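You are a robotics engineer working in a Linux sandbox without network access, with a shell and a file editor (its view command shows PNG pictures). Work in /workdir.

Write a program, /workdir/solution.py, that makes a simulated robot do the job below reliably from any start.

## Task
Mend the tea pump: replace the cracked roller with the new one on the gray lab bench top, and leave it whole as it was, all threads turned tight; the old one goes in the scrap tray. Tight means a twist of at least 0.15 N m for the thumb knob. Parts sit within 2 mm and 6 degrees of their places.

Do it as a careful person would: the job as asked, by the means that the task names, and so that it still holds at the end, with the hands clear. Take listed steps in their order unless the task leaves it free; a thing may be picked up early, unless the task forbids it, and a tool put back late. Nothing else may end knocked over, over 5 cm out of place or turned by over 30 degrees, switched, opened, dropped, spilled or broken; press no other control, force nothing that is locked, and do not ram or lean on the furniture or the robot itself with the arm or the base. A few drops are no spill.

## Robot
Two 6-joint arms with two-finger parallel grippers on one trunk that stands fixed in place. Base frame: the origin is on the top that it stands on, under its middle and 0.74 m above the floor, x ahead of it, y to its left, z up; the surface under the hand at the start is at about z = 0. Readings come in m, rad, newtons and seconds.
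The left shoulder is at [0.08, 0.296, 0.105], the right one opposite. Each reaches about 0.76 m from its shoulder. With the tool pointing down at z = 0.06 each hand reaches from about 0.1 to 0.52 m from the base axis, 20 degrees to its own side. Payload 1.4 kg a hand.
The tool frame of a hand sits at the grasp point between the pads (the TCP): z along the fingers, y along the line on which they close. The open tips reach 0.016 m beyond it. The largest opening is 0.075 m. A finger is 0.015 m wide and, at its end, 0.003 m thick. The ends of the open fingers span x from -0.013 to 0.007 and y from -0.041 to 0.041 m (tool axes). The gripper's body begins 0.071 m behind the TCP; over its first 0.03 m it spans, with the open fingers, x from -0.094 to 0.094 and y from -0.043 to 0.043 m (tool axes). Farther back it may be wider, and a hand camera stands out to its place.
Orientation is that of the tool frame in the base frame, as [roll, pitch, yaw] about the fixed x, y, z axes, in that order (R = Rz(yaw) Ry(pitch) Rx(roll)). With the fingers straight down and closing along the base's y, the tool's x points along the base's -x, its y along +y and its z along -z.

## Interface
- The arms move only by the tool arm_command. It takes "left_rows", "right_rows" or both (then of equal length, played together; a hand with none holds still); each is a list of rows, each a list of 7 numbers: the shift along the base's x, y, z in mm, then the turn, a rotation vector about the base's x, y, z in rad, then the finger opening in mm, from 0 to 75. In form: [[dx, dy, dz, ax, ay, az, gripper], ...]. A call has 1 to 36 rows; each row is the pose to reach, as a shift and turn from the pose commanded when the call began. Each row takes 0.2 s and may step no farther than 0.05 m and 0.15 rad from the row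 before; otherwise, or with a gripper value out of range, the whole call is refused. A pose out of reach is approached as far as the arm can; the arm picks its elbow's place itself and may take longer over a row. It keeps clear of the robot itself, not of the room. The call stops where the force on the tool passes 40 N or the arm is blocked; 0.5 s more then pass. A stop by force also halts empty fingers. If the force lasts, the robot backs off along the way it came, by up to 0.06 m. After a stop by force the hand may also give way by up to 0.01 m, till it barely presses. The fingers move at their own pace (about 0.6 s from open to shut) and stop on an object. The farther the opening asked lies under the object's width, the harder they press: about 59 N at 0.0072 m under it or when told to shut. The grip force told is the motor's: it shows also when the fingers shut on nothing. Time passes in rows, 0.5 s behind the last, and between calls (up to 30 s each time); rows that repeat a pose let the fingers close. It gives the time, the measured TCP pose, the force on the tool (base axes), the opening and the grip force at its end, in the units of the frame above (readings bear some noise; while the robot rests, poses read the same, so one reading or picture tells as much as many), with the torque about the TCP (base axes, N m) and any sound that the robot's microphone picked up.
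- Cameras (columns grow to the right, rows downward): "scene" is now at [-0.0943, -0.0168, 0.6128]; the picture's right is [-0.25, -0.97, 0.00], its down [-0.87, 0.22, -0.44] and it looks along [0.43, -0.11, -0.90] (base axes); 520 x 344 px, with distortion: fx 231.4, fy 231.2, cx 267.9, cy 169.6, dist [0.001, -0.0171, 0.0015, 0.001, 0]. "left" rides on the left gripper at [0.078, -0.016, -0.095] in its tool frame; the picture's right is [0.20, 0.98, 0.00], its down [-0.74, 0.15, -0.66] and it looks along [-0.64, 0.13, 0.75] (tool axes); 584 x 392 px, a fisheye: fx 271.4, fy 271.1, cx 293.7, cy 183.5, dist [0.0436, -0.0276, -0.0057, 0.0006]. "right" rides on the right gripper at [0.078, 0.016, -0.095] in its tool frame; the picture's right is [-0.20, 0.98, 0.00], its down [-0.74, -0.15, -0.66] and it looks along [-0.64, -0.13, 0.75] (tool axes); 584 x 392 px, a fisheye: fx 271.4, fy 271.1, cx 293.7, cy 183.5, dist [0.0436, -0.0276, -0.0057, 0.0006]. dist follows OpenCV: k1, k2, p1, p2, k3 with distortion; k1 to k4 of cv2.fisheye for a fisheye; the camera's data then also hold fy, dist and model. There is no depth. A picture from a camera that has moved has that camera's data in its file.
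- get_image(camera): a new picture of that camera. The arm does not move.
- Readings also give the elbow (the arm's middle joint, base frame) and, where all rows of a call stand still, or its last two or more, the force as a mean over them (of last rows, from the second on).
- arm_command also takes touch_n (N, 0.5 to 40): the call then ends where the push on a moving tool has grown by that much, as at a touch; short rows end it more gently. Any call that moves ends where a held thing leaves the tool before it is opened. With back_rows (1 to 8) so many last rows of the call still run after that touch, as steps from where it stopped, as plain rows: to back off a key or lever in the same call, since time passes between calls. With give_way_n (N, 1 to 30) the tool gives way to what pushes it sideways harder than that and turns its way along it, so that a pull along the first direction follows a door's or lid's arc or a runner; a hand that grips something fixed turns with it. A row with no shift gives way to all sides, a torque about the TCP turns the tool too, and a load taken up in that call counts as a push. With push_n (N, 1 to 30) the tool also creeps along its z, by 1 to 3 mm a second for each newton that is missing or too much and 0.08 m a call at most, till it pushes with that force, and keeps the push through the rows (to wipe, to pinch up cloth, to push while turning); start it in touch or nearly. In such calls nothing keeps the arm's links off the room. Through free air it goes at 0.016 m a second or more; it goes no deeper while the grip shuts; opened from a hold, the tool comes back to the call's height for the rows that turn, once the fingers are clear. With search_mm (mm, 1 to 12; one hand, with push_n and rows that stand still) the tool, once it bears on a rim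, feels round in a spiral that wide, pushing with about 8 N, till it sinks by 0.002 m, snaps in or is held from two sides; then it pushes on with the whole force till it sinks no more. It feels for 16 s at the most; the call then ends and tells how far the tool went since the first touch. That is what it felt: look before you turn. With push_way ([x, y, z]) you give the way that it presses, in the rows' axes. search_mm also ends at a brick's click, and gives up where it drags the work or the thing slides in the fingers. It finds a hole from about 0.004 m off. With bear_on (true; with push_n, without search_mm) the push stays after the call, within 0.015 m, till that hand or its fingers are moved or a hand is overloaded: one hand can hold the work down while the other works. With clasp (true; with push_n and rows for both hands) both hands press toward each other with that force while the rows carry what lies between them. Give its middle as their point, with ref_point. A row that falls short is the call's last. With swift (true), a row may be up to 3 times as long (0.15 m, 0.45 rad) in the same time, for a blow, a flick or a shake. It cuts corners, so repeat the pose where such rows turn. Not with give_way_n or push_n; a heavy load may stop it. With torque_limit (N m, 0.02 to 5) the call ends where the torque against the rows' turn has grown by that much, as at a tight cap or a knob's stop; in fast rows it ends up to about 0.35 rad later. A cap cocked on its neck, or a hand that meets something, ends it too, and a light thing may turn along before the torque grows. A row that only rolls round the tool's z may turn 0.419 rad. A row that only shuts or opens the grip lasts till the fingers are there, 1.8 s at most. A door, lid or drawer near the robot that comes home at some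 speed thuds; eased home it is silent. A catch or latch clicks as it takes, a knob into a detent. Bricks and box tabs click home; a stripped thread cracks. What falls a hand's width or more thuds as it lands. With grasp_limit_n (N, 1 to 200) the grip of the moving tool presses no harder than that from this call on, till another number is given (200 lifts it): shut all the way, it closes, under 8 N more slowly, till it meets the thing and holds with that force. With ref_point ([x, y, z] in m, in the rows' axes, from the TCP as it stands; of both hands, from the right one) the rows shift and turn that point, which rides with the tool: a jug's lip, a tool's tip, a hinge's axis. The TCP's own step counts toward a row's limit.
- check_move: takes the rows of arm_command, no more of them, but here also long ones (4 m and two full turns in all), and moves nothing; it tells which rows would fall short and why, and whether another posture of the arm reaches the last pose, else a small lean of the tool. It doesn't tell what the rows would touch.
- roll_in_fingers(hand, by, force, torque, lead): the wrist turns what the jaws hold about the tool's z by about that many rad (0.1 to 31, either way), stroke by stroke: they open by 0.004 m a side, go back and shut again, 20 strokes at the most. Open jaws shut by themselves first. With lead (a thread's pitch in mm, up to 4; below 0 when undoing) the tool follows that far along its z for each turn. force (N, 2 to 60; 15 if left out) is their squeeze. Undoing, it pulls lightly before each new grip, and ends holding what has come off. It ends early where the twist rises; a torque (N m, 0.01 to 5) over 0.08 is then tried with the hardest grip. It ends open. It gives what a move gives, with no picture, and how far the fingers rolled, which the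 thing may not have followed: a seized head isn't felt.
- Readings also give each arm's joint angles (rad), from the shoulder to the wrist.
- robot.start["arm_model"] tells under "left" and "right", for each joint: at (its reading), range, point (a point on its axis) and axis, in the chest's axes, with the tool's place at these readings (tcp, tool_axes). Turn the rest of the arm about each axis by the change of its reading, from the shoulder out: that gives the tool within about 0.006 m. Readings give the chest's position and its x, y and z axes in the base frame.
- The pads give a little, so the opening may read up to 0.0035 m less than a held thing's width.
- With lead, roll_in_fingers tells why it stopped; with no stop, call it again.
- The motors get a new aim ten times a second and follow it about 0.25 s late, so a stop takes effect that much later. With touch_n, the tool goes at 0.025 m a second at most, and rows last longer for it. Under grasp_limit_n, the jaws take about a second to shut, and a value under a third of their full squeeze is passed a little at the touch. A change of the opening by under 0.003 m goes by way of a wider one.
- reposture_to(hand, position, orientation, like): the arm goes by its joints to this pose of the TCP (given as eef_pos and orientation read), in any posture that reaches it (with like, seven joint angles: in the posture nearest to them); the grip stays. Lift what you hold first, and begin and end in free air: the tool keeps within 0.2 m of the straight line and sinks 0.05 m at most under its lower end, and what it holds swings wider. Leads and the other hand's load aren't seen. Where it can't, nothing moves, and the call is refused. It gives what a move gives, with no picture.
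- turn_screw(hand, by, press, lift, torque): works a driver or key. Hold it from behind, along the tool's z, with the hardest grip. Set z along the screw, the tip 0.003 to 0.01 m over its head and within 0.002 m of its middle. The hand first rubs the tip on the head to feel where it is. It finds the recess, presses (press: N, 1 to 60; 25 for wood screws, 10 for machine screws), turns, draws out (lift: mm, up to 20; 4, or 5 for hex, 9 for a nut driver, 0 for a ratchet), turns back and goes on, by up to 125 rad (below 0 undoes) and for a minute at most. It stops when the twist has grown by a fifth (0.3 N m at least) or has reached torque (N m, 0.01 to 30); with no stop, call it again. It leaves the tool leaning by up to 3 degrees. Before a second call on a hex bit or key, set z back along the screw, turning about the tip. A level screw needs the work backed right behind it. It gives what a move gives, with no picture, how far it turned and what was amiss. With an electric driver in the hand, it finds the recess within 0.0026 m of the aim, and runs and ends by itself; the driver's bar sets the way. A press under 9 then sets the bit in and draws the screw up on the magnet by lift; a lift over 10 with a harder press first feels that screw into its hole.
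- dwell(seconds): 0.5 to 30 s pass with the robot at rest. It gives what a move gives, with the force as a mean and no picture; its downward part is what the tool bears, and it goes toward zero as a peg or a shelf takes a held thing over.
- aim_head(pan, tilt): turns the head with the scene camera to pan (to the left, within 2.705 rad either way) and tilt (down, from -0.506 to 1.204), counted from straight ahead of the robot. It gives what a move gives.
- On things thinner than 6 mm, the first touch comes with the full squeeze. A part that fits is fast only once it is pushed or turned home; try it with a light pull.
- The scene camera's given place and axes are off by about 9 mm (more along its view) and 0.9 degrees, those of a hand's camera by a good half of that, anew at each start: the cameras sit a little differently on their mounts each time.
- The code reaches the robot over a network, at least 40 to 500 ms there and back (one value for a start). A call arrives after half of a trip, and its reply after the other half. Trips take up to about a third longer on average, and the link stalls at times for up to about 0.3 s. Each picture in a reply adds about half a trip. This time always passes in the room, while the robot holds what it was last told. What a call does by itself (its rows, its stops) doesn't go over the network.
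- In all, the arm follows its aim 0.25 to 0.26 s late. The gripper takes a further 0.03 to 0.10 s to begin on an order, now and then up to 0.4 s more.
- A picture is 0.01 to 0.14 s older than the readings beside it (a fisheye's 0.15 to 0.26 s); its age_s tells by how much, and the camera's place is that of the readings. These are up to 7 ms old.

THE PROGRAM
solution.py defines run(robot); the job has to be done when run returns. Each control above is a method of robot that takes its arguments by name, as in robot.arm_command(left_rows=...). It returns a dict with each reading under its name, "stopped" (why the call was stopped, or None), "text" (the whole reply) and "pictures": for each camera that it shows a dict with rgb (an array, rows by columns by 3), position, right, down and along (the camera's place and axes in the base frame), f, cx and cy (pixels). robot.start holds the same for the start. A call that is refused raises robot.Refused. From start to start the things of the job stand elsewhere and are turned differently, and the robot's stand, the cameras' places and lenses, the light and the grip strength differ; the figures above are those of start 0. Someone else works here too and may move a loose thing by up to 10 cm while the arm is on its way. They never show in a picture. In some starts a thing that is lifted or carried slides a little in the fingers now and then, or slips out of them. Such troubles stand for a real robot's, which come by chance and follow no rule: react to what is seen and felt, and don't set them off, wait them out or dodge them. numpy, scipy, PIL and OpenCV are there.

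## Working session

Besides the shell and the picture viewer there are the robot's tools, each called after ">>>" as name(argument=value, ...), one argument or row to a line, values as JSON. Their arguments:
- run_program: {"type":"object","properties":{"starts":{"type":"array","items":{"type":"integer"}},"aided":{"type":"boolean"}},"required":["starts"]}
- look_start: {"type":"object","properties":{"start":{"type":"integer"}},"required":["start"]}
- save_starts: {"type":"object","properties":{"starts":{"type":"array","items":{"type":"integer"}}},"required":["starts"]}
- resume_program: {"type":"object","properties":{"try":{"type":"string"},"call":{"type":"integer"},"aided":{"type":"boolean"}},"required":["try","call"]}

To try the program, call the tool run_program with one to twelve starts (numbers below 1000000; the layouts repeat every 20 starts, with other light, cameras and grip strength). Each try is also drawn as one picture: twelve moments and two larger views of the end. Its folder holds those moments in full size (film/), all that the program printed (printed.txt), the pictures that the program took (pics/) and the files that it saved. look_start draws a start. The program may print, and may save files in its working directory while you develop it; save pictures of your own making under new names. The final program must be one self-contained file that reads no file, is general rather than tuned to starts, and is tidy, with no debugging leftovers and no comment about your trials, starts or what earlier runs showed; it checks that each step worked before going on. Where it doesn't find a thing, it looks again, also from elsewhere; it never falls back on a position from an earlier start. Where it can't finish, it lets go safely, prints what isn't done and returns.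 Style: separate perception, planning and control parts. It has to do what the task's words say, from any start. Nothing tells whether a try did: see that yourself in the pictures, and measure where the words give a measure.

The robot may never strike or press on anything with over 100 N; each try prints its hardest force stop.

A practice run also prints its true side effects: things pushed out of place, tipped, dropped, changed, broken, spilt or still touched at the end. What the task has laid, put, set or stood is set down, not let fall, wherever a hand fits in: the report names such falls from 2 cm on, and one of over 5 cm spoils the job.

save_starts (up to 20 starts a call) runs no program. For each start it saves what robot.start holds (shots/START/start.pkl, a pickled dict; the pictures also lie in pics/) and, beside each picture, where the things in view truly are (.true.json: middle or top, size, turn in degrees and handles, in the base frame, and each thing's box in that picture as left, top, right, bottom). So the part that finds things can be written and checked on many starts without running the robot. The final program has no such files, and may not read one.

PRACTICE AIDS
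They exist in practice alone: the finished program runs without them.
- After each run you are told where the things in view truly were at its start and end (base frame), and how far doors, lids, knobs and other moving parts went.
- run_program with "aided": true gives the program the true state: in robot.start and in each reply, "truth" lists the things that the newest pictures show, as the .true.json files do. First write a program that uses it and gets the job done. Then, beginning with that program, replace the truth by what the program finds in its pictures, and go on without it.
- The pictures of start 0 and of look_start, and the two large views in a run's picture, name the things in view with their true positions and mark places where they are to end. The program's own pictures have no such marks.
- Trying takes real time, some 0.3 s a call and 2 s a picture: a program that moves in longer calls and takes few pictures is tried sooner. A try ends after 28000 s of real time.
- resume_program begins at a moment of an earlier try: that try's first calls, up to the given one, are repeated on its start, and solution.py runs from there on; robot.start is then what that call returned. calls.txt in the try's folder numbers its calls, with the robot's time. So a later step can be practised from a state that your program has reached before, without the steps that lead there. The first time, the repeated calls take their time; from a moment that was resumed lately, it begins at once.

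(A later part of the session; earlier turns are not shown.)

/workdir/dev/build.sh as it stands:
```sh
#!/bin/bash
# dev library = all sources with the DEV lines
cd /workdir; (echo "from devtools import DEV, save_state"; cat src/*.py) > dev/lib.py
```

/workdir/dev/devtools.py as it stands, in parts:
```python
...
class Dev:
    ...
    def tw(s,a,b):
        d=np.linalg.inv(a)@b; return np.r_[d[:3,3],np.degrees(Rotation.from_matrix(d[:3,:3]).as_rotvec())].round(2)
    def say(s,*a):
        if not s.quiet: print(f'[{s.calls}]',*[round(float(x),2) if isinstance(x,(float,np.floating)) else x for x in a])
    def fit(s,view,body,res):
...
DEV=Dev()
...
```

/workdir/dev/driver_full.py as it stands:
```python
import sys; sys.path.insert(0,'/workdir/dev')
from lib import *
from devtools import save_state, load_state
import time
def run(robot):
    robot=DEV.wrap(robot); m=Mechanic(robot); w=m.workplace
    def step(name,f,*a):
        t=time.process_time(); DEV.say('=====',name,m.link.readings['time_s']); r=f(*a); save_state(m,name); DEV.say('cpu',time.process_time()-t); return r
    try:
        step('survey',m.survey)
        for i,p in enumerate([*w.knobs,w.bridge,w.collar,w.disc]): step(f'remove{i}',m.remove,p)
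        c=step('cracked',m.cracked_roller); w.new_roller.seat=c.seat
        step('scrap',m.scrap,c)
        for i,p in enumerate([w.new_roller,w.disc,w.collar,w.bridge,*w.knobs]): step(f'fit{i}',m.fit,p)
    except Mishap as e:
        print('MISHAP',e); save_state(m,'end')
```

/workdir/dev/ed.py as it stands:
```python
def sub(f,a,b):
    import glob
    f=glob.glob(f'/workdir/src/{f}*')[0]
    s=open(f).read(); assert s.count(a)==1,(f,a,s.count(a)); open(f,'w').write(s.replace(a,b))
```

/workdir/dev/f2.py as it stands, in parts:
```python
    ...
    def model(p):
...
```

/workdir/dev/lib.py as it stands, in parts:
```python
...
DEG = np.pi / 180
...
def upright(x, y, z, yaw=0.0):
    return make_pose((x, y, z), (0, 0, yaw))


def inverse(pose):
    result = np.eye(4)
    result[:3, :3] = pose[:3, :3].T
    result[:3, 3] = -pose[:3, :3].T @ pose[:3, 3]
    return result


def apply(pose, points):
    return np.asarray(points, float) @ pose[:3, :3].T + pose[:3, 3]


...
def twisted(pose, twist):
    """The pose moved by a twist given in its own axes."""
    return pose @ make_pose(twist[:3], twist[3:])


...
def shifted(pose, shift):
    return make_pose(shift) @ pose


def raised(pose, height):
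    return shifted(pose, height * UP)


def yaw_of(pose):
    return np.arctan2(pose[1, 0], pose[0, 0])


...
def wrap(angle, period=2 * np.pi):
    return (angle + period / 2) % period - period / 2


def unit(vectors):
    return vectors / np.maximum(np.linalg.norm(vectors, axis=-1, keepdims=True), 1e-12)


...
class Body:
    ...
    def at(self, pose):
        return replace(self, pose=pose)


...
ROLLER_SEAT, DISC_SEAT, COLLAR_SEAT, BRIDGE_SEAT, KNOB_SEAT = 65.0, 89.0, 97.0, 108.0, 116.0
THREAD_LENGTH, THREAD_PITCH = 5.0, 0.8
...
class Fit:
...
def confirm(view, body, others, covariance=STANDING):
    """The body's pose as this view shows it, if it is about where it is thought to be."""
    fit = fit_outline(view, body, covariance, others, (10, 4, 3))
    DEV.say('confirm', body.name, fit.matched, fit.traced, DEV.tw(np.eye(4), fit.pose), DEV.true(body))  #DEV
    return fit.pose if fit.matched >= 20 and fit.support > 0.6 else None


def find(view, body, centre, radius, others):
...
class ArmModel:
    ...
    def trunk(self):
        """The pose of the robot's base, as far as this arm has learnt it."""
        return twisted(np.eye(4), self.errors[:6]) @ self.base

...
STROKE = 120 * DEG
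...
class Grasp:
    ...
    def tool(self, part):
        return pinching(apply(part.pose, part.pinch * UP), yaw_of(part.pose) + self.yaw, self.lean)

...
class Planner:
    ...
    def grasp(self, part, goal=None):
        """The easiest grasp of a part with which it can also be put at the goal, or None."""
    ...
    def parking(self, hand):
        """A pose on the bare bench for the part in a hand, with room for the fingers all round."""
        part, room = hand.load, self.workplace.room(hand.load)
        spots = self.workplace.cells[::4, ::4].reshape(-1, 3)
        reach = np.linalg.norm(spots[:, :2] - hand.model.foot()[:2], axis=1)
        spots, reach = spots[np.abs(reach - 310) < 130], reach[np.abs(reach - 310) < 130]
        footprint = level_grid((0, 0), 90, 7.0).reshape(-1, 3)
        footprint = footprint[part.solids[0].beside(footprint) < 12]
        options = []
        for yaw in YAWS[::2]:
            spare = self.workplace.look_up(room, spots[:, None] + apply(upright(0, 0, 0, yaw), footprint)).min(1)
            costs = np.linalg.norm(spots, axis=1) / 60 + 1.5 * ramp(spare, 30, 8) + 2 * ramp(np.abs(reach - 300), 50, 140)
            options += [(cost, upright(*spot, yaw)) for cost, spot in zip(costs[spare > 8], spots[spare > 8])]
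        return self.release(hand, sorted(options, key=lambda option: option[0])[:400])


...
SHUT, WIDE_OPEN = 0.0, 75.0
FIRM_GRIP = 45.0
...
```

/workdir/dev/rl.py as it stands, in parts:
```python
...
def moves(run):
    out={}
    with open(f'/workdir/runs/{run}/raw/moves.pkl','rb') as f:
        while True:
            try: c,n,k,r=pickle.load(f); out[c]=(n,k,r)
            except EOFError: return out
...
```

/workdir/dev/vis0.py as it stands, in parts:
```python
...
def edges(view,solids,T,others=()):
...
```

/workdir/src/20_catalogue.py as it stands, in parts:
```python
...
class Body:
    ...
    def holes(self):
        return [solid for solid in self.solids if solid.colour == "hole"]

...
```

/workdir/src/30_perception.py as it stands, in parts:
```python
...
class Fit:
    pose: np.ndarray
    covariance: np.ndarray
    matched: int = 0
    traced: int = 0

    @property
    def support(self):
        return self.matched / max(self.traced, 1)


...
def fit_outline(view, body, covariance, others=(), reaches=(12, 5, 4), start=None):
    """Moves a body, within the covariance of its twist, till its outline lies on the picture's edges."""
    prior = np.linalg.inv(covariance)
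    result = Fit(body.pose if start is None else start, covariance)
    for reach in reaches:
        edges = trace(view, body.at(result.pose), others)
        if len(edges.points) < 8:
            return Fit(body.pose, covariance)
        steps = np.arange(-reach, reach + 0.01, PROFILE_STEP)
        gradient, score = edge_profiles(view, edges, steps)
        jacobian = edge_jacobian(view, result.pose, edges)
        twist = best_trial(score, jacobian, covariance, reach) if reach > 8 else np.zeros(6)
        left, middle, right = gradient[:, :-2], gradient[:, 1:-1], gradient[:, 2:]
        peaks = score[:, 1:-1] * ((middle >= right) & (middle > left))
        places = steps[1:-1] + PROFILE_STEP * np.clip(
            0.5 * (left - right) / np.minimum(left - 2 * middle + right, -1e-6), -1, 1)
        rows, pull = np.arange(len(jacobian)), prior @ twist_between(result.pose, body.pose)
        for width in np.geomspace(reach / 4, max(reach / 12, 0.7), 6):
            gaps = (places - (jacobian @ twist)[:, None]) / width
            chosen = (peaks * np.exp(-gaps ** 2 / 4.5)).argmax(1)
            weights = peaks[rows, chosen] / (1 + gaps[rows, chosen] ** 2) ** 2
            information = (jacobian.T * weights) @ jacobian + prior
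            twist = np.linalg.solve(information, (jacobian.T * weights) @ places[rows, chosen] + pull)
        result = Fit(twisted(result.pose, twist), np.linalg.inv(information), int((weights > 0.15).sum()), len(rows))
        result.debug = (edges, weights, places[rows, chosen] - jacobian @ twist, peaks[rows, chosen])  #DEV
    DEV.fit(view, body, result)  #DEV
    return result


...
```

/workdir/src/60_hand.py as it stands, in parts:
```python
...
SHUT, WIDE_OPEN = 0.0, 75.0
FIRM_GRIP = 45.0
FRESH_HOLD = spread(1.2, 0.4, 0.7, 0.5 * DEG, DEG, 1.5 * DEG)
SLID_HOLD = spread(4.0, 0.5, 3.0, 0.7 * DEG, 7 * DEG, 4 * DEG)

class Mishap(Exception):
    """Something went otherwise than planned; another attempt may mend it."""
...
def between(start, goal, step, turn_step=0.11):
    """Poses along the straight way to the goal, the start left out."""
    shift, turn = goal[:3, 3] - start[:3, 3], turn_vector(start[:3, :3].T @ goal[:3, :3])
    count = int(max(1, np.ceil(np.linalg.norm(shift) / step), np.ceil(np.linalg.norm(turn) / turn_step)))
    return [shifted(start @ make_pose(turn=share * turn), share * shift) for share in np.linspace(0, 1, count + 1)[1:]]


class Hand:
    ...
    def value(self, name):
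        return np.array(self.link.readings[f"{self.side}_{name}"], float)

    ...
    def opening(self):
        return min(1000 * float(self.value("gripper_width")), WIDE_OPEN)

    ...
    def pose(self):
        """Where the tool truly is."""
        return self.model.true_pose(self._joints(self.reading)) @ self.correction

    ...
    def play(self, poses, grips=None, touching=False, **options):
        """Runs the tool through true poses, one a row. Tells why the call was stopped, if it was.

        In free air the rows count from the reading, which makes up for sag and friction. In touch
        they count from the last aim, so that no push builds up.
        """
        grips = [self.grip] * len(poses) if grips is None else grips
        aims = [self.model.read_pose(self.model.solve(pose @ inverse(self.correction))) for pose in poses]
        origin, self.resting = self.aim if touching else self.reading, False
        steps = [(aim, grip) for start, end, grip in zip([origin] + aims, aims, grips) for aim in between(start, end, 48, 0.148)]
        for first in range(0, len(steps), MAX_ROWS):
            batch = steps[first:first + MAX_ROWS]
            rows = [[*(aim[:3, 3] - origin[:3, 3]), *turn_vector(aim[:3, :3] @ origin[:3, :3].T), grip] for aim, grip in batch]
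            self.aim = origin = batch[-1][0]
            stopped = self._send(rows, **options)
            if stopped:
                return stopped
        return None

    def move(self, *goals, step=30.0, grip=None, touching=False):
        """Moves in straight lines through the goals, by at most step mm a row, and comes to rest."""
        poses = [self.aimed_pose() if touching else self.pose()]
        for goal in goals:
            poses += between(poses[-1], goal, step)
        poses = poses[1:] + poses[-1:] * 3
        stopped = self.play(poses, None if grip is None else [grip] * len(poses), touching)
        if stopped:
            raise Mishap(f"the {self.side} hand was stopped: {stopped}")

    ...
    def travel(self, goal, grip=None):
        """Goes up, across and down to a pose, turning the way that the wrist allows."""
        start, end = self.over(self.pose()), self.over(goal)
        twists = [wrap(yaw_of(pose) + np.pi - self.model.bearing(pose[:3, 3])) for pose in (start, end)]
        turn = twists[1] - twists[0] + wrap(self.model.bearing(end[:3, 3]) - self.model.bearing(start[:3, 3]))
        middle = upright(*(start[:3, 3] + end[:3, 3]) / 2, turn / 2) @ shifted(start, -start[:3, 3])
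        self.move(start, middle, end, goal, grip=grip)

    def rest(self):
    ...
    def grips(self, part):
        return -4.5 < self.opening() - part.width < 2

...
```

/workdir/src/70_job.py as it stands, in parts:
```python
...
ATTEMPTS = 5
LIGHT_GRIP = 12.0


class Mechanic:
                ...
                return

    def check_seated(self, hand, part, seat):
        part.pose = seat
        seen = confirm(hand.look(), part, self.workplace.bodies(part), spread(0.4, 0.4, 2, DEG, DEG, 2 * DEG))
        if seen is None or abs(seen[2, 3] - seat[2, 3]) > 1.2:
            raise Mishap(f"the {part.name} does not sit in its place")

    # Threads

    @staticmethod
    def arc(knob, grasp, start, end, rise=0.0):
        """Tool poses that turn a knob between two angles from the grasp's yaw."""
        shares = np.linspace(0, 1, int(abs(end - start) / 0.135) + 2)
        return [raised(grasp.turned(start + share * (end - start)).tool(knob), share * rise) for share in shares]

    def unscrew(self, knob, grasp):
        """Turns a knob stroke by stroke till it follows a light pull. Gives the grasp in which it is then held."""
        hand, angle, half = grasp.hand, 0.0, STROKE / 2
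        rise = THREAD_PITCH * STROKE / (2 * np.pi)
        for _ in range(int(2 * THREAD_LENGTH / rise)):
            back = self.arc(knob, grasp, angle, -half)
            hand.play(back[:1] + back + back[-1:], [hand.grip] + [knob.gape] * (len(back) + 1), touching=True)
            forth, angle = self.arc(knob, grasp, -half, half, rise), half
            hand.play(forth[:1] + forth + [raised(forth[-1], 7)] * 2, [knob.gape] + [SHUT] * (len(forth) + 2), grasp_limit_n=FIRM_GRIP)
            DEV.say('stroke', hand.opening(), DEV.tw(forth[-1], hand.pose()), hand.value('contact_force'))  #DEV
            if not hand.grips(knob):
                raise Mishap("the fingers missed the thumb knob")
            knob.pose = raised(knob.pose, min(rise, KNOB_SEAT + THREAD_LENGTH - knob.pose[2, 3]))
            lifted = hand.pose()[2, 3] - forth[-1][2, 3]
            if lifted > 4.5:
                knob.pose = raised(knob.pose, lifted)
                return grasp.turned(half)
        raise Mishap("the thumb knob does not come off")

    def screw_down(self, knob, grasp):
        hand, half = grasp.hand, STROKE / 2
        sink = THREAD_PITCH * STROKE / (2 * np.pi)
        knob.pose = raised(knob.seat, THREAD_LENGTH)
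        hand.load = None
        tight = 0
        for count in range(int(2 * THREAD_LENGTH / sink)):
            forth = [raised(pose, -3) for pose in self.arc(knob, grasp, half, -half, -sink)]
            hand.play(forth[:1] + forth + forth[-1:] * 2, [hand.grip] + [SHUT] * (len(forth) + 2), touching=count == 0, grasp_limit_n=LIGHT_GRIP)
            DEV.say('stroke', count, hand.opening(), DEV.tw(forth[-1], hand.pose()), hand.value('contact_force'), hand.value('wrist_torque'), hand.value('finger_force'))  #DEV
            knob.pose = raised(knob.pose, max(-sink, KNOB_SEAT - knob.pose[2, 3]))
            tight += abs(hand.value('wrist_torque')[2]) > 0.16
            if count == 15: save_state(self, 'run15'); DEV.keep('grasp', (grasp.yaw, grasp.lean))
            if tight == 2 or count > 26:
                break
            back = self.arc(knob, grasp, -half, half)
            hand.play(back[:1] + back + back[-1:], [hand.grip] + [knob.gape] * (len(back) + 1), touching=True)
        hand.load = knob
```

```bash
cd /workdir/dev; python3 - <<'E'
from ed import sub
# hole support
sub('30','''    traced: int = 0

''','''    traced: int = 0
    holes: float = 0.0  # the matched share of the holes' outlines

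''')
sub('30','''        result = Fit(twisted(result.pose, twist), np.linalg.inv(information), int((weights > 0.15).sum()), len(rows))
''','''        matched, holes = weights > 0.15, edges.colours == "hole"
        result = Fit(twisted(result.pose, twist), np.linalg.inv(information), int(matched.sum()), len(rows),
                     matched[holes].sum() / max(holes.sum(), 1))
''')
sub('35','''    fit = fit_outline(view, body, covariance, others, (10, 4, 3))
    DEV.say('confirm', body.name, fit.matched, fit.traced,''','''    fit = fit_outline(view, body, covariance, others, (10, 4, 3))
    if body.period and isinstance(body.solids[0], Cylinder) and fit.support > 0.5 and fit.holes < 0.6:
        turned = [body.at(fit.pose @ upright(0, 0, 0, yaw)) for yaw in np.arange(0, body.period, 8 * DEG)]
        fit = max((fit_outline(view, guess, covariance, others, (6, 3)) for guess in turned), key=lambda trial: trial.matched)
    DEV.say('confirm', body.name, fit.matched, fit.traced, fit.holes,''')
# swift rows, way round the mast
sub('60','''        steps = [(aim, grip) for start, end, grip in zip([origin] + aims, aims, grips) for aim in between(start, end, 48, 0.148)]
''','''        turn_step = 0.44 if options.get("swift") else 0.148
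        steps = [(aim, grip) for start, end, grip in zip([origin] + aims, aims, grips)
                 for aim in between(start, end, 48, turn_step)]
''')
sub('60','''        self.move(start, middle, end, goal, grip=grip)
''','''        self.move(start, *map(self._clear_of_mast, (start, middle, end)), end, goal, grip=grip)

    def _clear_of_mast(self, tool):
        offset = (tool[:3, 3] - self.model.trunk()[:3, 3]) * (1, 1, 0)
        return shifted(tool, unit(offset) * max(0.0, MAST_BERTH - np.linalg.norm(offset)))
''')
sub('60','''            poses += between(poses[-1], goal, step)
        poses = poses[1:] + poses[-1:] * 3''','''            poses += [] if np.allclose(poses[-1], goal) else between(poses[-1], goal, step)
        poses = poses[1:] + poses[-1:] * 3''')
sub('60','''FIRM_GRIP = 45.0
''','''FIRM_GRIP = 45.0
MAST_BERTH = 160.0  # this far from the mast, a hand may turn freely
''')
sub('50','''        spots, reach = spots[np.abs(reach - 310) < 130], reach[np.abs(reach - 310) < 130]
''','''        handy = (np.abs(reach - 310) < 130) & (apply(inverse(hand.model.trunk()), spots)[:, 0] > 90)
        spots, reach = spots[handy], reach[handy]
''')
s=open('/workdir/src/70_job.py').read()
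s=s[:s.index('    # Threads')]+'''    # Threads

    @staticmethod
    def stroke(knob, grasp, start, way, press, pace):
        """Poses and grips that open at an angle from the grasp, swing back, shut and turn a knob; way 1 undoes it."""
        def arc(first, last, rise, step):
            shares = np.linspace(0, 1, int(abs(last - first) / step) + 2)
            return [raised(grasp.turned(first + share * (last - first)).tool(knob), share * rise) for share in shares]

        back, forth = arc(start, -way * STROKE / 2, 0, BRISK_TURN), arc(-way * STROKE / 2, way * STROKE / 2, way * LEAD, pace)
        forth[1:] = [raised(pose, -press) for pose in forth[1:]]
        knob.pose = raised(knob.seat, np.clip(knob.pose[2, 3] - KNOB_SEAT + way * LEAD, 0, THREAD_LENGTH))
        return [(pose, knob.gape) for pose in back], [(pose, SHUT) for pose in forth]

    def spin(self, knob, grasp, start, way, press, force):
        """Gives a knob two brisk strokes and then a light pull. Tells how far it followed the pull."""
        hand, rows = grasp.hand, []
        for angle in (start, way * STROKE / 2):
            back, forth = self.stroke(knob, grasp, angle, way, press, BRISK_TURN)
            rows += [(back[0][0], rows[-1][1] if rows else hand.grip)] + back + forth
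        level = grasp.turned(way * STROKE / 2).tool(knob)
        stopped = hand.play(*zip(*rows, *[(raised(level, PULL), SHUT)] * 2), touching=True, swift=True, grasp_limit_n=force)
        DEV.say('spin', self.link.readings['time_s'], hand.opening(), DEV.tw(level, hand.pose()), hand.value('contact_force'))  #DEV
        if stopped or not hand.grips(knob):
            raise Mishap("the fingers missed the thumb knob")
        return hand.pose()[2, 3] - level[2, 3]

    def unscrew(self, knob, grasp):
        """Turns a knob till it follows a light pull. Gives the grasp in which it is then held."""
        for count in range(THREAD_STROKES):
            lifted = self.spin(knob, grasp, STROKE / 2 if count else 0.0, 1, 0.0, FIRM_GRIP)
            if lifted > 0.6 * PULL:
                knob.pose = raised(knob.pose, lifted)
                return grasp.turned(STROKE / 2)
        raise Mishap("the thumb knob does not come off")

    def screw_down(self, knob, grasp):
        """Starts a knob on its thread and runs it down with a grip that slips before the thread is strained."""
        hand, caught = grasp.hand, 0
        hand.load, knob.pose = None, raised(knob.seat, THREAD_LENGTH)
        for count in range(THREAD_STROKES):
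            if self.spin(knob, grasp, -STROKE / 2, -1, 0.0 if caught else 3.0, LIGHT_GRIP) < 0.5 * PULL:
                caught += 2
            elif count > 2:
                raise Mishap("the thumb knob does not catch on its thread")
            if caught >= THREAD_STROKES - 1:
                break
        self.tighten(knob, grasp)
        hand.load = knob

    def tighten(self, knob, grasp):
        """Turns a knob firmly till it twice withstands the wanted twist."""
        hand, angle, resisted = grasp.hand, -STROKE / 2, 0
        for _ in range(THREAD_STROKES):
            back, forth = self.stroke(knob, grasp, angle, -1, 0.0, SLOW_TURN)
            hand.play(*zip((back[0][0], hand.grip), *back, back[-1]), touching=True, swift=True)
            hand.play(*zip(back[-1], forth[0], forth[0]), grasp_limit_n=FIRM_GRIP)
            if not hand.grips(knob):
                raise Mishap("the fingers missed the thumb knob")
            stopped = hand.play(*zip(*forth), touching=True, torque_limit=TIGHT_TWIST)
            angle = wrap(yaw_of(hand.pose()) - yaw_of(grasp.tool(knob)))
            DEV.say('tighten', angle / DEG, DEV.tw(grasp.turned(angle).tool(knob), hand.pose()))  #DEV
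            resisted = resisted + 1 if stopped and "torque" in stopped else 0
            if resisted >= 2 and angle > STROKE / 2 - 25 * DEG:
                return
        raise Mishap("the thumb knob does not get tight")
'''
s=s.replace('''LIGHT_GRIP = 12.0
''','''LIGHT_GRIP = 18.0
TIGHT_TWIST = 0.27
BRISK_TURN, SLOW_TURN = 0.36, 0.08  # rad a row
PULL = 7.0  # mm that the aim goes up to try whether a knob is free
LEAD = THREAD_PITCH * STROKE / (2 * np.pi)
THREAD_STROKES = round(THREAD_LENGTH / LEAD)
''')
open('/workdir/src/70_job.py','w').write(s)
E
cd ..; bash dev/build.sh; cp dev/driver_full.py solution.py; cd dev; python3 - <<'E'
from rl import *
M=moves('011_start4'); print(M[37][2]['stopped'])
E
python3 fake.py 2 4 12 8 16
```

```text
stopped in row 27 (left hand): the torque grew by the amount asked; the commanded pose is now the measured one
2 18 kno:r60/0(-32,160) kno:r0/0(32,144) bri:r90/0(160,-80) col:r60/0(96,144) dis:r60/0(-80,224) rol:r135/0 rol:r60/0 dis:r90/0 col:r105/0 bri:r90/0 kno:r60/0 kno:r15/0
4 8 kno:l-45/0(-112,-64) kno:l-60/8(-128,0) bri:l-90/0(64,208) col:l-75/0(-96,-128) dis:l-60/0(144,256) rol:l0/0 rol:l-15/0 dis:l0/0 col:l-75/0 bri:l-30/0 kno:l-75/0 kno:l-75/8
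12 12 kno:r60/8(144,-128) kno:r45/0(-48,160) bri:r90/0(160,-192) col:r60/0(-80,128) dis:r60/0(32,176) rol:r135/0 rol:l-120/0 dis:r30/0 col:r90/0 bri:r0/0 kno:r15/8 kno:r75/0
8 20 kno:l-45/8(-128,0) kno:r45/8(-128,64) bri:r90/8(-176,-32) col:r45/8(-112,-64) dis:r60/8(112,-160) rol:r135/0 rol:l-60/8 dis:r30/8 col:r75/8 bri:r90/8 kno:l-75/8 kno:r75/8
16 13 kno:l0/0(-128,-16) kno:l-45/8(-112,-80) bri:l-90/8(16,160) col:l30/0(-112,48) dis:l-105/0(-160,-144) rol:l0/0 rol:l-90/0 dis:l-75/0 col:l-90/0 bri:l0/8 kno:l-75/0 kno:l-75/8
```

```bash
cd /workdir/dev; python3 - <<'E'
from ed import sub
sub('70','''        return [(pose, knob.gape) for pose in back], [(pose, SHUT) for pose in forth]
''','''        return [(pose, knob.gape) for pose in back], [(pose, SHUT) for pose in forth]
''')
sub('70','''            rows += [(back[0][0], rows[-1][1] if rows else hand.grip)] + back + forth
''','''            rows += [(back[0][0], SHUT if rows else hand.grip)] + (back if angle != -way * STROKE / 2 else []) + forth
''')
sub('70','self.spin(knob, grasp, -STROKE / 2, -1,','self.spin(knob, grasp, -STROKE / 2 if count else STROKE / 2, -1,')
s=open('devtools.py').read()
s=s.replace("else x for x in a])","else x for x in a],file=open('log.txt','a') if s.on else None)")
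open('devtools.py','w').write(s)
E
cd ..; bash dev/build.sh
```

```text
(no output)
```

>>> run_program(
  starts=[4,5,6,7,8,9,10,11,12,13,14,15],
  aided=true,
)

```text
start 4: the program ran to its end; ended at 139 s after 39 calls; force stops 0; side effects: none; picture: runs/012_start4/film.png
truly, at the start (base frame, m): roller middle [0.225, 0.212, 0.012], turned -163.0 degrees; rotor disc middle [0.235, 0.075, 0.093], turned -90.0 degrees; bearing bridge middle [0.235, 0.075, 0.112], turned -90.0 degrees; thumb knob middle [0.235, 0.131, 0.123], turned -90.0 degrees; thumb knob middle [0.235, 0.019, 0.123], turned -90.0 degrees; cracked roller middle [0.216, 0.075, 0.077], turned -90.0 degrees; scrap tray top [0.266, -0.075, 0.004], turned -89.0 degrees; sample cup middle [0.385, -0.308, 0.049], turned -90.0 degrees; sample cup middle [0.385, -0.233, 0.049], turned -90.0 degrees; sample cup middle [0.385, -0.383, 0.049], turned -90.0 degrees; cup lid middle [0.28, -0.227, 0.007], turned -90.0 degrees; sample cup middle [0.385, -0.458, 0.049], turned -90.0 degrees; leaflet middle [0.579, -0.445, 0.133], turned -90.0 degrees; cup lid middle [0.193, -0.227, 0.007], turned -90.0 degrees; tasting board middle [0.235, -0.445, 0.016], turned -90.0 degrees; reusable straw middle [0.395, -0.558, 0.055], turned -90.0 degrees
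truly, at the end (base frame, m): roller middle [0.225, 0.212, 0.012], turned -163.0 degrees; roller middle [0.244, 0.059, 0.077], turned -90.0 degrees; rotor disc middle [0.235, 0.075, 0.093], turned -90.0 degrees; bearing bridge middle [0.235, 0.075, 0.112], turned -90.0 degrees; thumb knob middle [0.235, 0.131, 0.128], turned 72.0 degrees; thumb knob middle [0.235, 0.019, 0.123], turned -90.0 degrees; cracked roller middle [0.216, 0.075, 0.077], turned -90.0 degrees; scrap tray top [0.266, -0.075, 0.004], turned -89.0 degrees; sample cup middle [0.385, -0.308, 0.049], turned -90.0 degrees; cup lid middle [0.28, -0.227, 0.007], turned -90.0 degrees; cup lid middle [0.193, -0.227, 0.007], turned -90.0 degrees; sample cup middle [0.385, -0.233, 0.049], turned -90.0 degrees; sample cup middle [0.385, -0.383, 0.049], turned -90.0 degrees; tasting board middle [0.235, -0.445, 0.016], turned -90.0 degrees; scrap tray middle [0.266, -0.075, 0.013], turned -89.0 degrees; sample cup middle [0.385, -0.458, 0.049], turned -90.0 degrees
MISHAP the fingers missed the thumb knob

start 5: the program ran to its end; ended at 852 s after 351 calls; force stops 0; side effects: none; picture: runs/012_start5/film.png
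truly, at the start (base frame, m): roller middle [0.295, 0.165, 0.012], turned 16.0 degrees; rotor disc middle [0.285, 0.025, 0.093], turned -90.0 degrees; bearing bridge middle [0.285, 0.025, 0.112], turned -90.0 degrees; thumb knob middle [0.285, 0.081, 0.123], turned -90.0 degrees; thumb knob middle [0.285, -0.031, 0.123], turned -90.0 degrees; cracked roller middle [0.266, 0.025, 0.077], turned -90.0 degrees; scrap tray top [0.303, -0.175, 0.004], turned -109.0 degrees; sample cup middle [0.435, -0.283, 0.049], turned -90.0 degrees; sample cup middle [0.435, -0.358, 0.049], turned -90.0 degrees; cup lid middle [0.33, -0.277, 0.007], turned -90.0 degrees; sample cup middle [0.435, -0.433, 0.049], turned -90.0 degrees; scrap tray middle [0.303, -0.175, 0.013], turned -109.0 degrees; cup lid middle [0.243, -0.277, 0.007], turned -90.0 degrees; sample cup middle [0.435, -0.508, 0.049], turned -90.0 degrees; tasting board middle [0.285, -0.495, 0.016], turned -90.0 degrees; leaflet middle [0.629, -0.495, 0.133], turned -90.0 degrees
truly, at the end (base frame, m): roller middle [0.266, 0.025, 0.077], turned 46.0 degrees; rotor disc middle [0.285, 0.025, 0.093], turned -90.0 degrees; bearing bridge middle [0.285, 0.024, 0.112], turned -90.0 degrees; thumb knob middle [0.285, 0.081, 0.123], turned 52.0 degrees; thumb knob middle [0.285, -0.031, 0.123], turned 36.0 degrees; cracked roller middle [0.304, -0.175, 0.016], turned 167.0 degrees; scrap tray top [0.303, -0.175, 0.004], turned -109.0 degrees; scrap tray middle [0.303, -0.175, 0.013], turned -109.0 degrees; cup lid middle [0.243, -0.277, 0.007], turned -90.0 degrees; cup lid middle [0.33, -0.277, 0.007], turned -90.0 degrees; sample cup middle [0.435, -0.283, 0.049], turned -90.0 degrees; leaflet middle [0.605,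 -0.034, 0.133], turned -92.0 degrees; sample cup middle [0.435, -0.358, 0.049], turned -90.0 degrees; sample cup middle [0.435, -0.433, 0.049], turned -90.0 degrees

start 6: the program ran to its end; ended at 926 s after 352 calls; force stops 0; side effects: none; picture: runs/012_start6/film.png
truly, at the start (base frame, m): roller middle [0.29, 0.186, 0.012], turned -116.0 degrees; rotor disc middle [0.285, 0.025, 0.093], turned -90.0 degrees; bearing bridge middle [0.285, 0.025, 0.112], turned -90.0 degrees; thumb knob middle [0.285, 0.081, 0.123], turned -90.0 degrees; thumb knob middle [0.285, -0.031, 0.123], turned -90.0 degrees; cracked roller middle [0.266, 0.025, 0.077], turned -90.0 degrees; scrap tray top [0.306, -0.166, 0.004], turned -114.0 degrees; sample cup middle [0.435, -0.283, 0.049], turned -90.0 degrees; sample cup middle [0.435, -0.358, 0.049], turned -90.0 degrees; cup lid middle [0.33, -0.277, 0.007], turned -90.0 degrees; sample cup middle [0.435, -0.433, 0.049], turned -90.0 degrees; cup lid middle [0.243, -0.277, 0.007], turned -90.0 degrees; scrap tray middle [0.306, -0.166, 0.013], turned -114.0 degrees; sample cup middle [0.435, -0.508, 0.049], turned -90.0 degrees; tasting board middle [0.285, -0.495, 0.016], turned -90.0 degrees; leaflet middle [0.532, 0.066, 0.133], turned -88.0 degrees
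truly, at the end (base frame, m): roller middle [0.266, 0.025, 0.077], turned 140.0 degrees; rotor disc middle [0.285, 0.025, 0.093], turned -90.0 degrees; bearing bridge middle [0.284, 0.024, 0.112], turned -90.0 degrees; thumb knob middle [0.285, 0.081, 0.123], turned 86.0 degrees; thumb knob middle [0.285, -0.031, 0.123], turned 105.0 degrees; cracked roller middle [0.305, -0.165, 0.016], turned -78.0 degrees; scrap tray top [0.306, -0.166, 0.004], turned -114.0 degrees; scrap tray middle [0.306, -0.166, 0.013], turned -114.0 degrees; leaflet middle [0.532, 0.066, 0.133], turned -88.0 degrees; cup lid middle [0.243, -0.277, 0.007], turned -90.0 degrees; cup lid middle [0.33, -0.277, 0.007], turned -90.0 degrees; sample cup middle [0.435, -0.283, 0.049], turned -90.0 degrees; sample cup middle [0.435, -0.358, 0.049], turned -90.0 degrees; sample cup middle [0.435, -0.433, 0.049], turned -90.0 degrees

start 7: the program ran to its end; ended at 281 s after 72 calls; force stops 0; side effects: pump nut1 is still touched; picture: runs/012_start7/film.png
truly, at the start (base frame, m): roller middle [0.184, 0.128, 0.012], turned -130.0 degrees; rotor disc middle [0.235, -0.125, 0.093], turned -90.0 degrees; bearing bridge middle [0.235, -0.125, 0.112], turned -90.0 degrees; thumb knob middle [0.235, -0.069, 0.123], turned -90.0 degrees; thumb knob middle [0.235, -0.181, 0.123], turned -90.0 degrees; cracked roller middle [0.216, -0.125, 0.077], turned -90.0 degrees; scrap tray top [0.233, -0.32, 0.004], turned -74.0 degrees; scrap tray middle [0.233, -0.32, 0.013], turned -74.0 degrees; sample cup middle [0.385, -0.433, 0.049], turned -90.0 degrees; cup lid middle [0.28, -0.427, 0.007], turned -90.0 degrees; cup lid middle [0.193, -0.427, 0.007], turned -90.0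 degrees; sample cup middle [0.385, -0.508, 0.049], turned -90.0 degrees; leaflet middle [0.484, -0.132, 0.133], turned -98.0 degrees; sample cup middle [0.385, -0.583, 0.049], turned -90.0 degrees; tasting board middle [0.235, -0.645, 0.016], turned -90.0 degrees; sample cup middle [0.385, -0.658, 0.049], turned -90.0 degrees
truly, at the end (base frame, m): roller middle [0.184, 0.128, 0.012], turned -130.0 degrees; rotor disc middle [0.235, -0.125, 0.093], turned -90.0 degrees; bearing bridge middle [0.235, -0.125, 0.112], turned -90.0 degrees; thumb knob middle [0.106, -0.061, 0.007], turned -29.0 degrees; thumb knob middle [0.235, -0.181, 0.128], turned -45.0 degrees; cracked roller middle [0.216, -0.125, 0.077], turned -90.0 degrees; scrap tray top [0.233, -0.32, 0.004], turned -74.0 degrees; scrap tray middle [0.233, -0.32, 0.013], turned -74.0 degrees; leaflet middle [0.484, -0.132, 0.133], turned -98.0 degrees; cup lid middle [0.28, -0.427, 0.007], turned -90.0 degrees; cup lid middle [0.193, -0.427, 0.007], turned -90.0 degrees; sample cup middle [0.385, -0.433, 0.049], turned -90.0 degrees; sample cup middle [0.385, -0.508, 0.049], turned -90.0 degrees; sample cup middle [0.385, -0.583, 0.049], turned -90.0 degrees
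MISHAP the fingers missed the thumb knob

start 8: the program ran to its end; ended at 486 s after 179 calls; force stops 0; side effects: none; picture: runs/012_start8/film.png
truly, at the start (base frame, m): roller middle [0.402, 0.085, 0.012], turned 115.0 degrees; rotor disc middle [0.285, -0.025, 0.093], turned -90.0 degrees; bearing bridge middle [0.285, -0.025, 0.112], turned -90.0 degrees; thumb knob middle [0.285, 0.031, 0.123], turned -90.0 degrees; thumb knob middle [0.285, -0.081, 0.123], turned -90.0 degrees; cracked roller middle [0.266, -0.025, 0.077], turned -90.0 degrees; scrap tray top [0.253, -0.182, 0.004], turned -76.0 degrees; sample cup middle [0.435, -0.333, 0.049], turned -90.0 degrees; cup lid middle [0.33, -0.327, 0.007], turned -90.0 degrees; sample cup middle [0.435, -0.408, 0.049], turned -90.0 degrees; cup lid middle [0.243, -0.327, 0.007], turned -90.0 degrees; sample cup middle [0.435, -0.483, 0.049], turned -90.0 degrees; scrap tray middle [0.253, -0.182, 0.013], turned -76.0 degrees; sample cup middle [0.435, -0.558, 0.049], turned -90.0 degrees; tasting board middle [0.285, -0.545, 0.016], turned -90.0 degrees; leaflet middle [0.581, -0.056, 0.133], turned -85.0 degrees
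truly, at the end (base frame, m): roller middle [0.266, -0.025, 0.077], turned 160.0 degrees; roller middle [0.295, -0.041, 0.077], turned -90.0 degrees; roller middle [0.295, -0.008, 0.077], turned -92.0 degrees; rotor disc middle [0.397, -0.184, 0.004], turned -30.0 degrees; bearing bridge middle [0.11, -0.009, 0.004], turned -90.0 degrees; shaft collar middle [0.173, -0.073, 0.005], turned 61.0 degrees; thumb knob middle [0.156, -0.021, 0.007], turned 47.0 degrees; thumb knob middle [0.157, 0.039, 0.007], turned 91.0 degrees; cracked roller middle [0.254, -0.182, 0.016], turned 165.0 degrees; scrap tray top [0.253, -0.182, 0.004], turned -76.0 degrees; cup lid middle [0.243, -0.327, 0.007], turned -90.0 degrees; scrap tray middle [0.253, -0.182, 0.013], turned -76.0 degrees; cup lid middle [0.33, -0.327, 0.007], turned -90.0 degrees; sample cup middle [0.435, -0.333, 0.049], turned -90.0 degrees; sample cup middle [0.435, -0.408, 0.049], turned -90.0 degrees; tasting board middle [0.285, -0.545, 0.016], turned -90.0 degrees
MISHAP the new roller does not sit in its place

start 9: the program ran to its end; ended at 394 s after 134 calls; force stops 0; side effects: pump disc is still touched; picture: runs/012_start9/film.png
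truly, at the start (base frame, m): roller middle [0.296, 0.1, 0.012], turned -9.0 degrees; roller middle [0.294, -0.009, 0.077], turned -90.0 degrees; rotor disc middle [0.285, -0.025, 0.093], turned -90.0 degrees; bearing bridge middle [0.285, -0.025, 0.112], turned -90.0 degrees; thumb knob middle [0.285, 0.031, 0.123], turned -90.0 degrees; thumb knob middle [0.285, -0.081, 0.123], turned -90.0 degrees; cracked roller middle [0.266, -0.025, 0.077], turned -90.0 degrees; scrap tray top [0.263, -0.17, 0.004], turned -101.0 degrees; sample cup middle [0.435, -0.333, 0.049], turned -90.0 degrees; cup lid middle [0.33, -0.327, 0.007], turned -90.0 degrees; sample cup middle [0.435, -0.408, 0.049], turned -90.0 degrees; cup lid middle [0.243, -0.327, 0.007], turned -90.0 degrees; sample cup middle [0.435, -0.483, 0.049], turned -90.0 degrees; scrap tray middle [0.263, -0.17, 0.013], turned -101.0 degrees; leaflet middle [0.51, 0.026, 0.133], turned -82.0 degrees; sample cup middle [0.435, -0.558, 0.049], turned -90.0 degrees
truly, at the end (base frame, m): roller middle [0.296, 0.1, 0.012], turned -9.0 degrees; roller middle [0.294, -0.042, 0.077], turned -90.0 degrees; roller middle [0.294, -0.009, 0.077], turned -90.0 degrees; rotor disc middle [0.039, 0.155, 0.037], turned 76.0 degrees; bearing bridge middle [0.109, -0.009, 0.004], turned -90.0 degrees; shaft collar middle [0.173, -0.073, 0.005], turned 60.0 degrees; thumb knob middle [0.155, -0.024, 0.007], turned -99.0 degrees; thumb knob middle [0.158, 0.041, 0.007], turned 129.0 degrees; cracked roller middle [0.266, -0.025, 0.077], turned -90.0 degrees; scrap tray top [0.263, -0.17, 0.004], turned -101.0 degrees; idler gear middle [-0.227, 0.225, 0.01], turned 0.0 degrees; scrap tray middle [0.263, -0.17, 0.013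], turned -101.0 degrees; leaflet middle [0.51, 0.026, 0.133], turned -82.0 degrees
MISHAP the right hand was stopped: out of reach

start 10: the program ran to its end; ended at 819 s after 328 calls; force stops 0; side effects: pump nut1 is still touched; picture: runs/012_start10/film.png
truly, at the start (base frame, m): roller middle [0.179, -0.016, 0.012], turned 156.0 degrees; rotor disc middle [0.285, 0.075, 0.093], turned -90.0 degrees; bearing bridge middle [0.285, 0.075, 0.112], turned -90.0 degrees; thumb knob middle [0.285, 0.131, 0.123], turned -90.0 degrees; thumb knob middle [0.285, 0.019, 0.123], turned -90.0 degrees; cracked roller middle [0.266, 0.075, 0.077], turned -90.0 degrees; scrap tray top [0.255, -0.103, 0.004], turned -92.0 degrees; sample cup middle [0.435, -0.308, 0.049], turned -90.0 degrees; sample cup middle [0.435, -0.233, 0.049], turned -90.0 degrees; sample cup middle [0.435, -0.383, 0.049], turned -90.0 degrees; cup lid middle [0.33, -0.227, 0.007], turned -90.0 degrees; sample cup middle [0.435, -0.458, 0.049], turned -90.0 degrees; leaflet middle [0.558, 0.185, 0.133], turned -82.0 degrees; cup lid middle [0.243, -0.227, 0.007], turned -90.0 degrees; tasting board middle [0.285, -0.445, 0.016], turned -90.0 degrees; scrap tray middle [0.255, -0.103, 0.013], turned -92.0 degrees
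truly, at the end (base frame, m): roller middle [0.266, 0.075, 0.077], turned 171.0 degrees; roller middle [0.294, 0.058, 0.077], turned -90.0 degrees; rotor disc middle [0.285, 0.075, 0.093], turned -90.0 degrees; bearing bridge middle [0.285, 0.075, 0.112], turned 90.0 degrees; shaft collar middle [0.285, 0.075, 0.102], turned -86.0 degrees; thumb knob middle [0.285, 0.131, 0.123], turned 71.0 degrees; thumb knob middle [0.285, 0.019, 0.125], turned -39.0 degrees; cracked roller middle [0.256, -0.104, 0.016], turned -135.0 degrees; scrap tray top [0.255, -0.103, 0.004], turned -92.0 degrees; scrap tray middle [0.255, -0.103, 0.013], turned -92.0 degrees; cup lid middle [0.243, -0.227, 0.007], turned -90.0 degrees; cup lid middle [0.33, -0.227, 0.007], turned -90.0 degrees; sample cup middle [0.435, -0.233, 0.049], turned -90.0 degrees; leaflet middle [0.558, 0.185, 0.133], turned -82.0 degrees; sample cup middle [0.435, -0.308, 0.049], turned -90.0 degrees; sample cup middle [0.435, -0.383, 0.049], turned -90.0 degrees
MISHAP the thumb knob does not catch on its thread

start 11: the program ran to its end; ended at 308 s after 75 calls; force stops 0; side effects: pump nut1 is still touched; picture: runs/012_start11/film.png
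truly, at the start (base frame, m): roller middle [0.306, 0.084, 0.012], turned -102.0 degrees; rotor disc middle [0.235, -0.075, 0.093], turned -90.0 degrees; bearing bridge middle [0.235, -0.075, 0.112], turned -90.0 degrees; thumb knob middle [0.235, -0.019, 0.123], turned -90.0 degrees; thumb knob middle [0.235, -0.131, 0.123], turned -90.0 degrees; cracked roller middle [0.216, -0.075, 0.077], turned -90.0 degrees; scrap tray top [0.269, -0.242, 0.004], turned -73.0 degrees; sample cup middle [0.385, -0.383, 0.049], turned -90.0 degrees; sample cup middle [0.385, -0.458, 0.049], turned -90.0 degrees; scrap tray middle [0.269, -0.242, 0.013], turned -73.0 degrees; cup lid middle [0.28, -0.377, 0.007], turned -90.0 degrees; sample cup middle [0.385, -0.533, 0.049], turned -90.0 degrees; cup lid middle [0.193, -0.377, 0.007], turned -90.0 degrees; leaflet middle [0.455, -0.015, 0.133], turned -88.0 degrees; sample cup middle [0.385, -0.608, 0.049], turned -90.0 degrees; leaflet middle [0.579, -0.595, 0.133], turned -90.0 degrees
truly, at the end (base frame, m): roller middle [0.306, 0.084, 0.012], turned -102.0 degrees; roller middle [0.244, -0.059, 0.077], turned -90.0 degrees; rotor disc middle [0.235, -0.075, 0.093], turned -90.0 degrees; bearing bridge middle [0.235, -0.075, 0.112], turned -90.0 degrees; thumb knob middle [0.107, -0.044, 0.007], turned -47.0 degrees; thumb knob middle [0.235, -0.131, 0.128], turned 73.0 degrees; cracked roller middle [0.216, -0.075, 0.077], turned -90.0 degrees; scrap tray top [0.269, -0.242, 0.004], turned -73.0 degrees; scrap tray middle [0.269, -0.242, 0.013], turned -73.0 degrees; leaflet middle [0.455, -0.015, 0.133], turned -88.0 degrees; cup lid middle [0.28, -0.377, 0.007], turned -90.0 degrees; cup lid middle [0.193, -0.377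, 0.007], turned -90.0 degrees; sample cup middle [0.385, -0.383, 0.049], turned -90.0 degrees; sample cup middle [0.385, -0.458, 0.049], turned -90.0 degrees
MISHAP the fingers missed the thumb knob

start 12: the program ran to its end; ended at 447 s after 157 calls; force stops 0; side effects: none; picture: runs/012_start12/film.png
truly, at the start (base frame, m): roller middle [0.066, -0.065, 0.012], turned -85.0 degrees; rotor disc middle [0.185, -0.075, 0.093], turned -90.0 degrees; bearing bridge middle [0.185, -0.075, 0.112], turned -90.0 degrees; thumb knob middle [0.185, -0.019, 0.123], turned -90.0 degrees; thumb knob middle [0.185, -0.131, 0.123], turned -90.0 degrees; cracked roller middle [0.166, -0.075, 0.077], turned -90.0 degrees; scrap tray top [0.168, -0.233, 0.004], turned -89.0 degrees; sample cup middle [0.335, -0.383, 0.049], turned -90.0 degrees; sample cup middle [0.335, -0.458, 0.049], turned -90.0 degrees; cup lid middle [0.23, -0.377, 0.007], turned -90.0 degrees; leaflet middle [0.457, 0.074, 0.133], turned -103.0 degrees; sample cup middle [0.335, -0.533, 0.049], turned -90.0 degrees; scrap tray middle [0.168, -0.233, 0.013], turned -89.0 degrees; leaflet middle [0.529, -0.595, 0.133], turned -90.0 degrees; sample cup middle [0.335, -0.608, 0.049], turned -90.0 degrees; tasting board middle [0.185, -0.595, 0.016], turned -90.0 degrees
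truly, at the end (base frame, m): roller middle [0.066, -0.065, 0.012], turned -85.0 degrees; roller middle [0.195, -0.092, 0.077], turned -90.0 degrees; roller middle [0.195, -0.059, 0.077], turned -90.0 degrees; rotor disc middle [0.234, 0.086, 0.004], turned -120.0 degrees; bearing bridge middle [0.345, -0.267, 0.004], turned 180.0 degrees; shaft collar middle [0.393, -0.186, 0.005], turned -150.0 degrees; thumb knob middle [0.33, -0.203, 0.007], turned -113.0 degrees; thumb knob middle [0.153, 0.084, 0.007], turned 29.0 degrees; cracked roller middle [0.168, -0.233, 0.016], turned -100.0 degrees; scrap tray top [0.169, -0.234, 0.004], turned -89.0 degrees; scrap tray middle [0.169, -0.234, 0.013], turned -89.0 degrees; cup lid middle [0.143, -0.377, 0.007], turned -90.0 degrees; cup lid middle [0.23, -0.377, 0.007], turned -90.0 degrees; sample cup middle [0.335, -0.383, 0.049], turned -90.0 degrees; leaflet middle [0.43, 0.148, 0.133], turned -111.0 degrees; sample cup middle [0.335, -0.458, 0.049], turned -90.0 degrees
MISHAP no hand gets at the new roller

start 13: the program ran to its end; ended at 407 s after 146 calls; force stops 0; side effects: pump worn is still touched; picture: runs/012_start13/film.png
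truly, at the start (base frame, m): roller middle [0.159, 0.051, 0.012], turned -124.0 degrees; rotor disc middle [0.285, 0.075, 0.093], turned -90.0 degrees; bearing bridge middle [0.285, 0.075, 0.112], turned -90.0 degrees; thumb knob middle [0.285, 0.131, 0.123], turned -90.0 degrees; thumb knob middle [0.285, 0.019, 0.123], turned -90.0 degrees; cracked roller middle [0.266, 0.075, 0.077], turned -90.0 degrees; scrap tray top [0.289, -0.097, 0.004], turned -62.0 degrees; sample cup middle [0.435, -0.308, 0.049], turned -90.0 degrees; sample cup middle [0.435, -0.233, 0.049], turned -90.0 degrees; sample cup middle [0.435, -0.383, 0.049], turned -90.0 degrees; cup lid middle [0.33, -0.227, 0.007], turned -90.0 degrees; sample cup middle [0.435, -0.458, 0.049], turned -90.0 degrees; cup lid middle [0.243, -0.227, 0.007], turned -90.0 degrees; tasting board middle [0.285, -0.445, 0.016], turned -90.0 degrees; scrap tray middle [0.289, -0.097, 0.013], turned -62.0 degrees; leaflet middle [0.557, 0.084, 0.133], turned -88.0 degrees
truly, at the end (base frame, m): roller middle [0.159, 0.051, 0.012], turned -124.0 degrees; roller middle [0.294, 0.058, 0.077], turned -90.0 degrees; roller middle [0.294, 0.092, 0.077], turned -91.0 degrees; rotor disc middle [0.126, 0.011, 0.004], turned -60.0 degrees; bearing bridge middle [0.316, 0.282, 0.004], turned 0.0 degrees; shaft collar middle [0.172, 0.106, 0.005], turned 180.0 degrees; thumb knob middle [0.173, -0.02, 0.007], turned 27.0 degrees; cracked roller middle [0.294, -0.099, 0.154], turned -94.0 degrees; scrap tray top [0.289, -0.097, 0.004], turned -62.0 degrees; scrap tray middle [0.289, -0.097, 0.013], turned -62.0 degrees; cup lid middle [0.243, -0.227, 0.007], turned -90.0 degrees; cup lid middle [0.33, -0.227, 0.007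], turned -90.0 degrees; sample cup middle [0.435, -0.308, 0.049], turned -90.0 degrees; tasting board middle [0.285, -0.445, 0.016], turned -90.0 degrees; sample cup middle [0.435, -0.233, 0.049], turned -90.0 degrees; sample cup middle [0.435, -0.383, 0.049], turned -90.0 degrees
MISHAP the left hand was stopped: out of reach

start 14: the program ran to its end; ended at 72 s after 38 calls; force stops 0; side effects: none; picture: runs/012_start14/film.png
truly, at the start (base frame, m): roller middle [0.257, 0.162, 0.012], turned -12.0 degrees; rotor disc middle [0.285, -0.025, 0.093], turned -90.0 degrees; bearing bridge middle [0.285, -0.025, 0.112], turned -90.0 degrees; thumb knob middle [0.285, 0.031, 0.123], turned -90.0 degrees; thumb knob middle [0.285, -0.081, 0.123], turned -90.0 degrees; cracked roller middle [0.266, -0.025, 0.077], turned -90.0 degrees; scrap tray top [0.297, -0.218, 0.004], turned -93.0 degrees; sample cup middle [0.435, -0.333, 0.049], turned -90.0 degrees; cup lid middle [0.33, -0.327, 0.007], turned -90.0 degrees; sample cup middle [0.435, -0.408, 0.049], turned -90.0 degrees; scrap tray middle [0.297, -0.218, 0.013], turned -93.0 degrees; cup lid middle [0.243, -0.327, 0.007], turned -90.0 degrees; sample cup middle [0.435, -0.483, 0.049], turned -90.0 degrees; leaflet middle [0.56, 0.106, 0.133], turned -87.0 degrees; sample cup middle [0.435, -0.558, 0.049], turned -90.0 degrees; tasting board middle [0.285, -0.545, 0.016], turned -90.0 degrees
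truly, at the end (base frame, m): roller middle [0.257, 0.162, 0.012], turned -12.0 degrees; roller middle [0.294, -0.041, 0.077], turned -90.0 degrees; rotor disc middle [0.285, -0.025, 0.093], turned -90.0 degrees; bearing bridge middle [0.285, -0.025, 0.112], turned -90.0 degrees; shaft collar middle [0.285, -0.025, 0.102], turned -90.0 degrees; thumb knob middle [0.285, 0.031, 0.123], turned 103.0 degrees; thumb knob middle [0.285, -0.081, 0.123], turned -90.0 degrees; cracked roller middle [0.266, -0.025, 0.077], turned -90.0 degrees; scrap tray top [0.297, -0.218, 0.004], turned -93.0 degrees; scrap tray middle [0.297, -0.218, 0.013], turned -93.0 degrees; leaflet middle [0.56, 0.106, 0.133], turned -87.0 degrees; cup lid middle [0.243, -0.327, 0.007], turned -90.0 degrees; cup lid middle [0.33, -0.327, 0.007], turned -90.0 degrees; sample cup middle [0.435, -0.333, 0.049], turned -90.0 degrees
MISHAP the thumb knob left the fingers

start 15: the program ran to its end; ended at 149 s after 40 calls; force stops 0; side effects: pump nut0 is still touched; picture: runs/012_start15/film.png
truly, at the start (base frame, m): roller middle [0.176, -0.001, 0.012], turned 44.0 degrees; roller middle [0.294, 0.091, 0.077], turned -90.0 degrees; rotor disc middle [0.285, 0.075, 0.093], turned -90.0 degrees; bearing bridge middle [0.285, 0.075, 0.112], turned -90.0 degrees; thumb knob middle [0.285, 0.131, 0.123], turned -90.0 degrees; thumb knob middle [0.285, 0.019, 0.123], turned -90.0 degrees; cracked roller middle [0.266, 0.075, 0.077], turned -90.0 degrees; scrap tray top [0.297, -0.104, 0.004], turned 62.0 degrees; sample cup middle [0.435, -0.308, 0.049], turned -90.0 degrees; sample cup middle [0.435, -0.233, 0.049], turned -90.0 degrees; sample cup middle [0.435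, -0.383, 0.049], turned -90.0 degrees; cup lid middle [0.33, -0.227, 0.007], turned -90.0 degrees; sample cup middle [0.435, -0.458, 0.049], turned -90.0 degrees; cup lid middle [0.243, -0.227, 0.007], turned -90.0 degrees; tasting board middle [0.285, -0.445, 0.016], turned -90.0 degrees; scrap tray middle [0.297, -0.104, 0.013], turned 62.0 degrees
truly, at the end (base frame, m): roller middle [0.176, -0.001, 0.012], turned 44.0 degrees; roller middle [0.294, 0.059, 0.077], turned -90.0 degrees; roller middle [0.294, 0.091, 0.077], turned -90.0 degrees; rotor disc middle [0.285, 0.075, 0.093], turned -90.0 degrees; bearing bridge middle [0.285, 0.075, 0.112], turned -90.0 degrees; thumb knob middle [0.285, 0.131, 0.128], turned -34.0 degrees; thumb knob middle [0.285, 0.019, 0.123], turned -90.0 degrees; cracked roller middle [0.266, 0.075, 0.077], turned -90.0 degrees; scrap tray top [0.297, -0.104, 0.004], turned 62.0 degrees; cup lid middle [0.243, -0.227, 0.007], turned -90.0 degrees; cup lid middle [0.33, -0.227, 0.007], turned -90.0 degrees; sample cup middle [0.435, -0.308, 0.049], turned -90.0 degrees; sample cup middle [0.435, -0.233, 0.049], turned -90.0 degrees; tasting board middle [0.285, -0.445, 0.016], turned -90.0 degrees; leaflet middle [0.53, 0.19, 0.133], turned -77.0 degrees; sample cup middle [0.435, -0.383, 0.049], turned -90.0 degrees
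MISHAP the fingers missed the thumb knob
```

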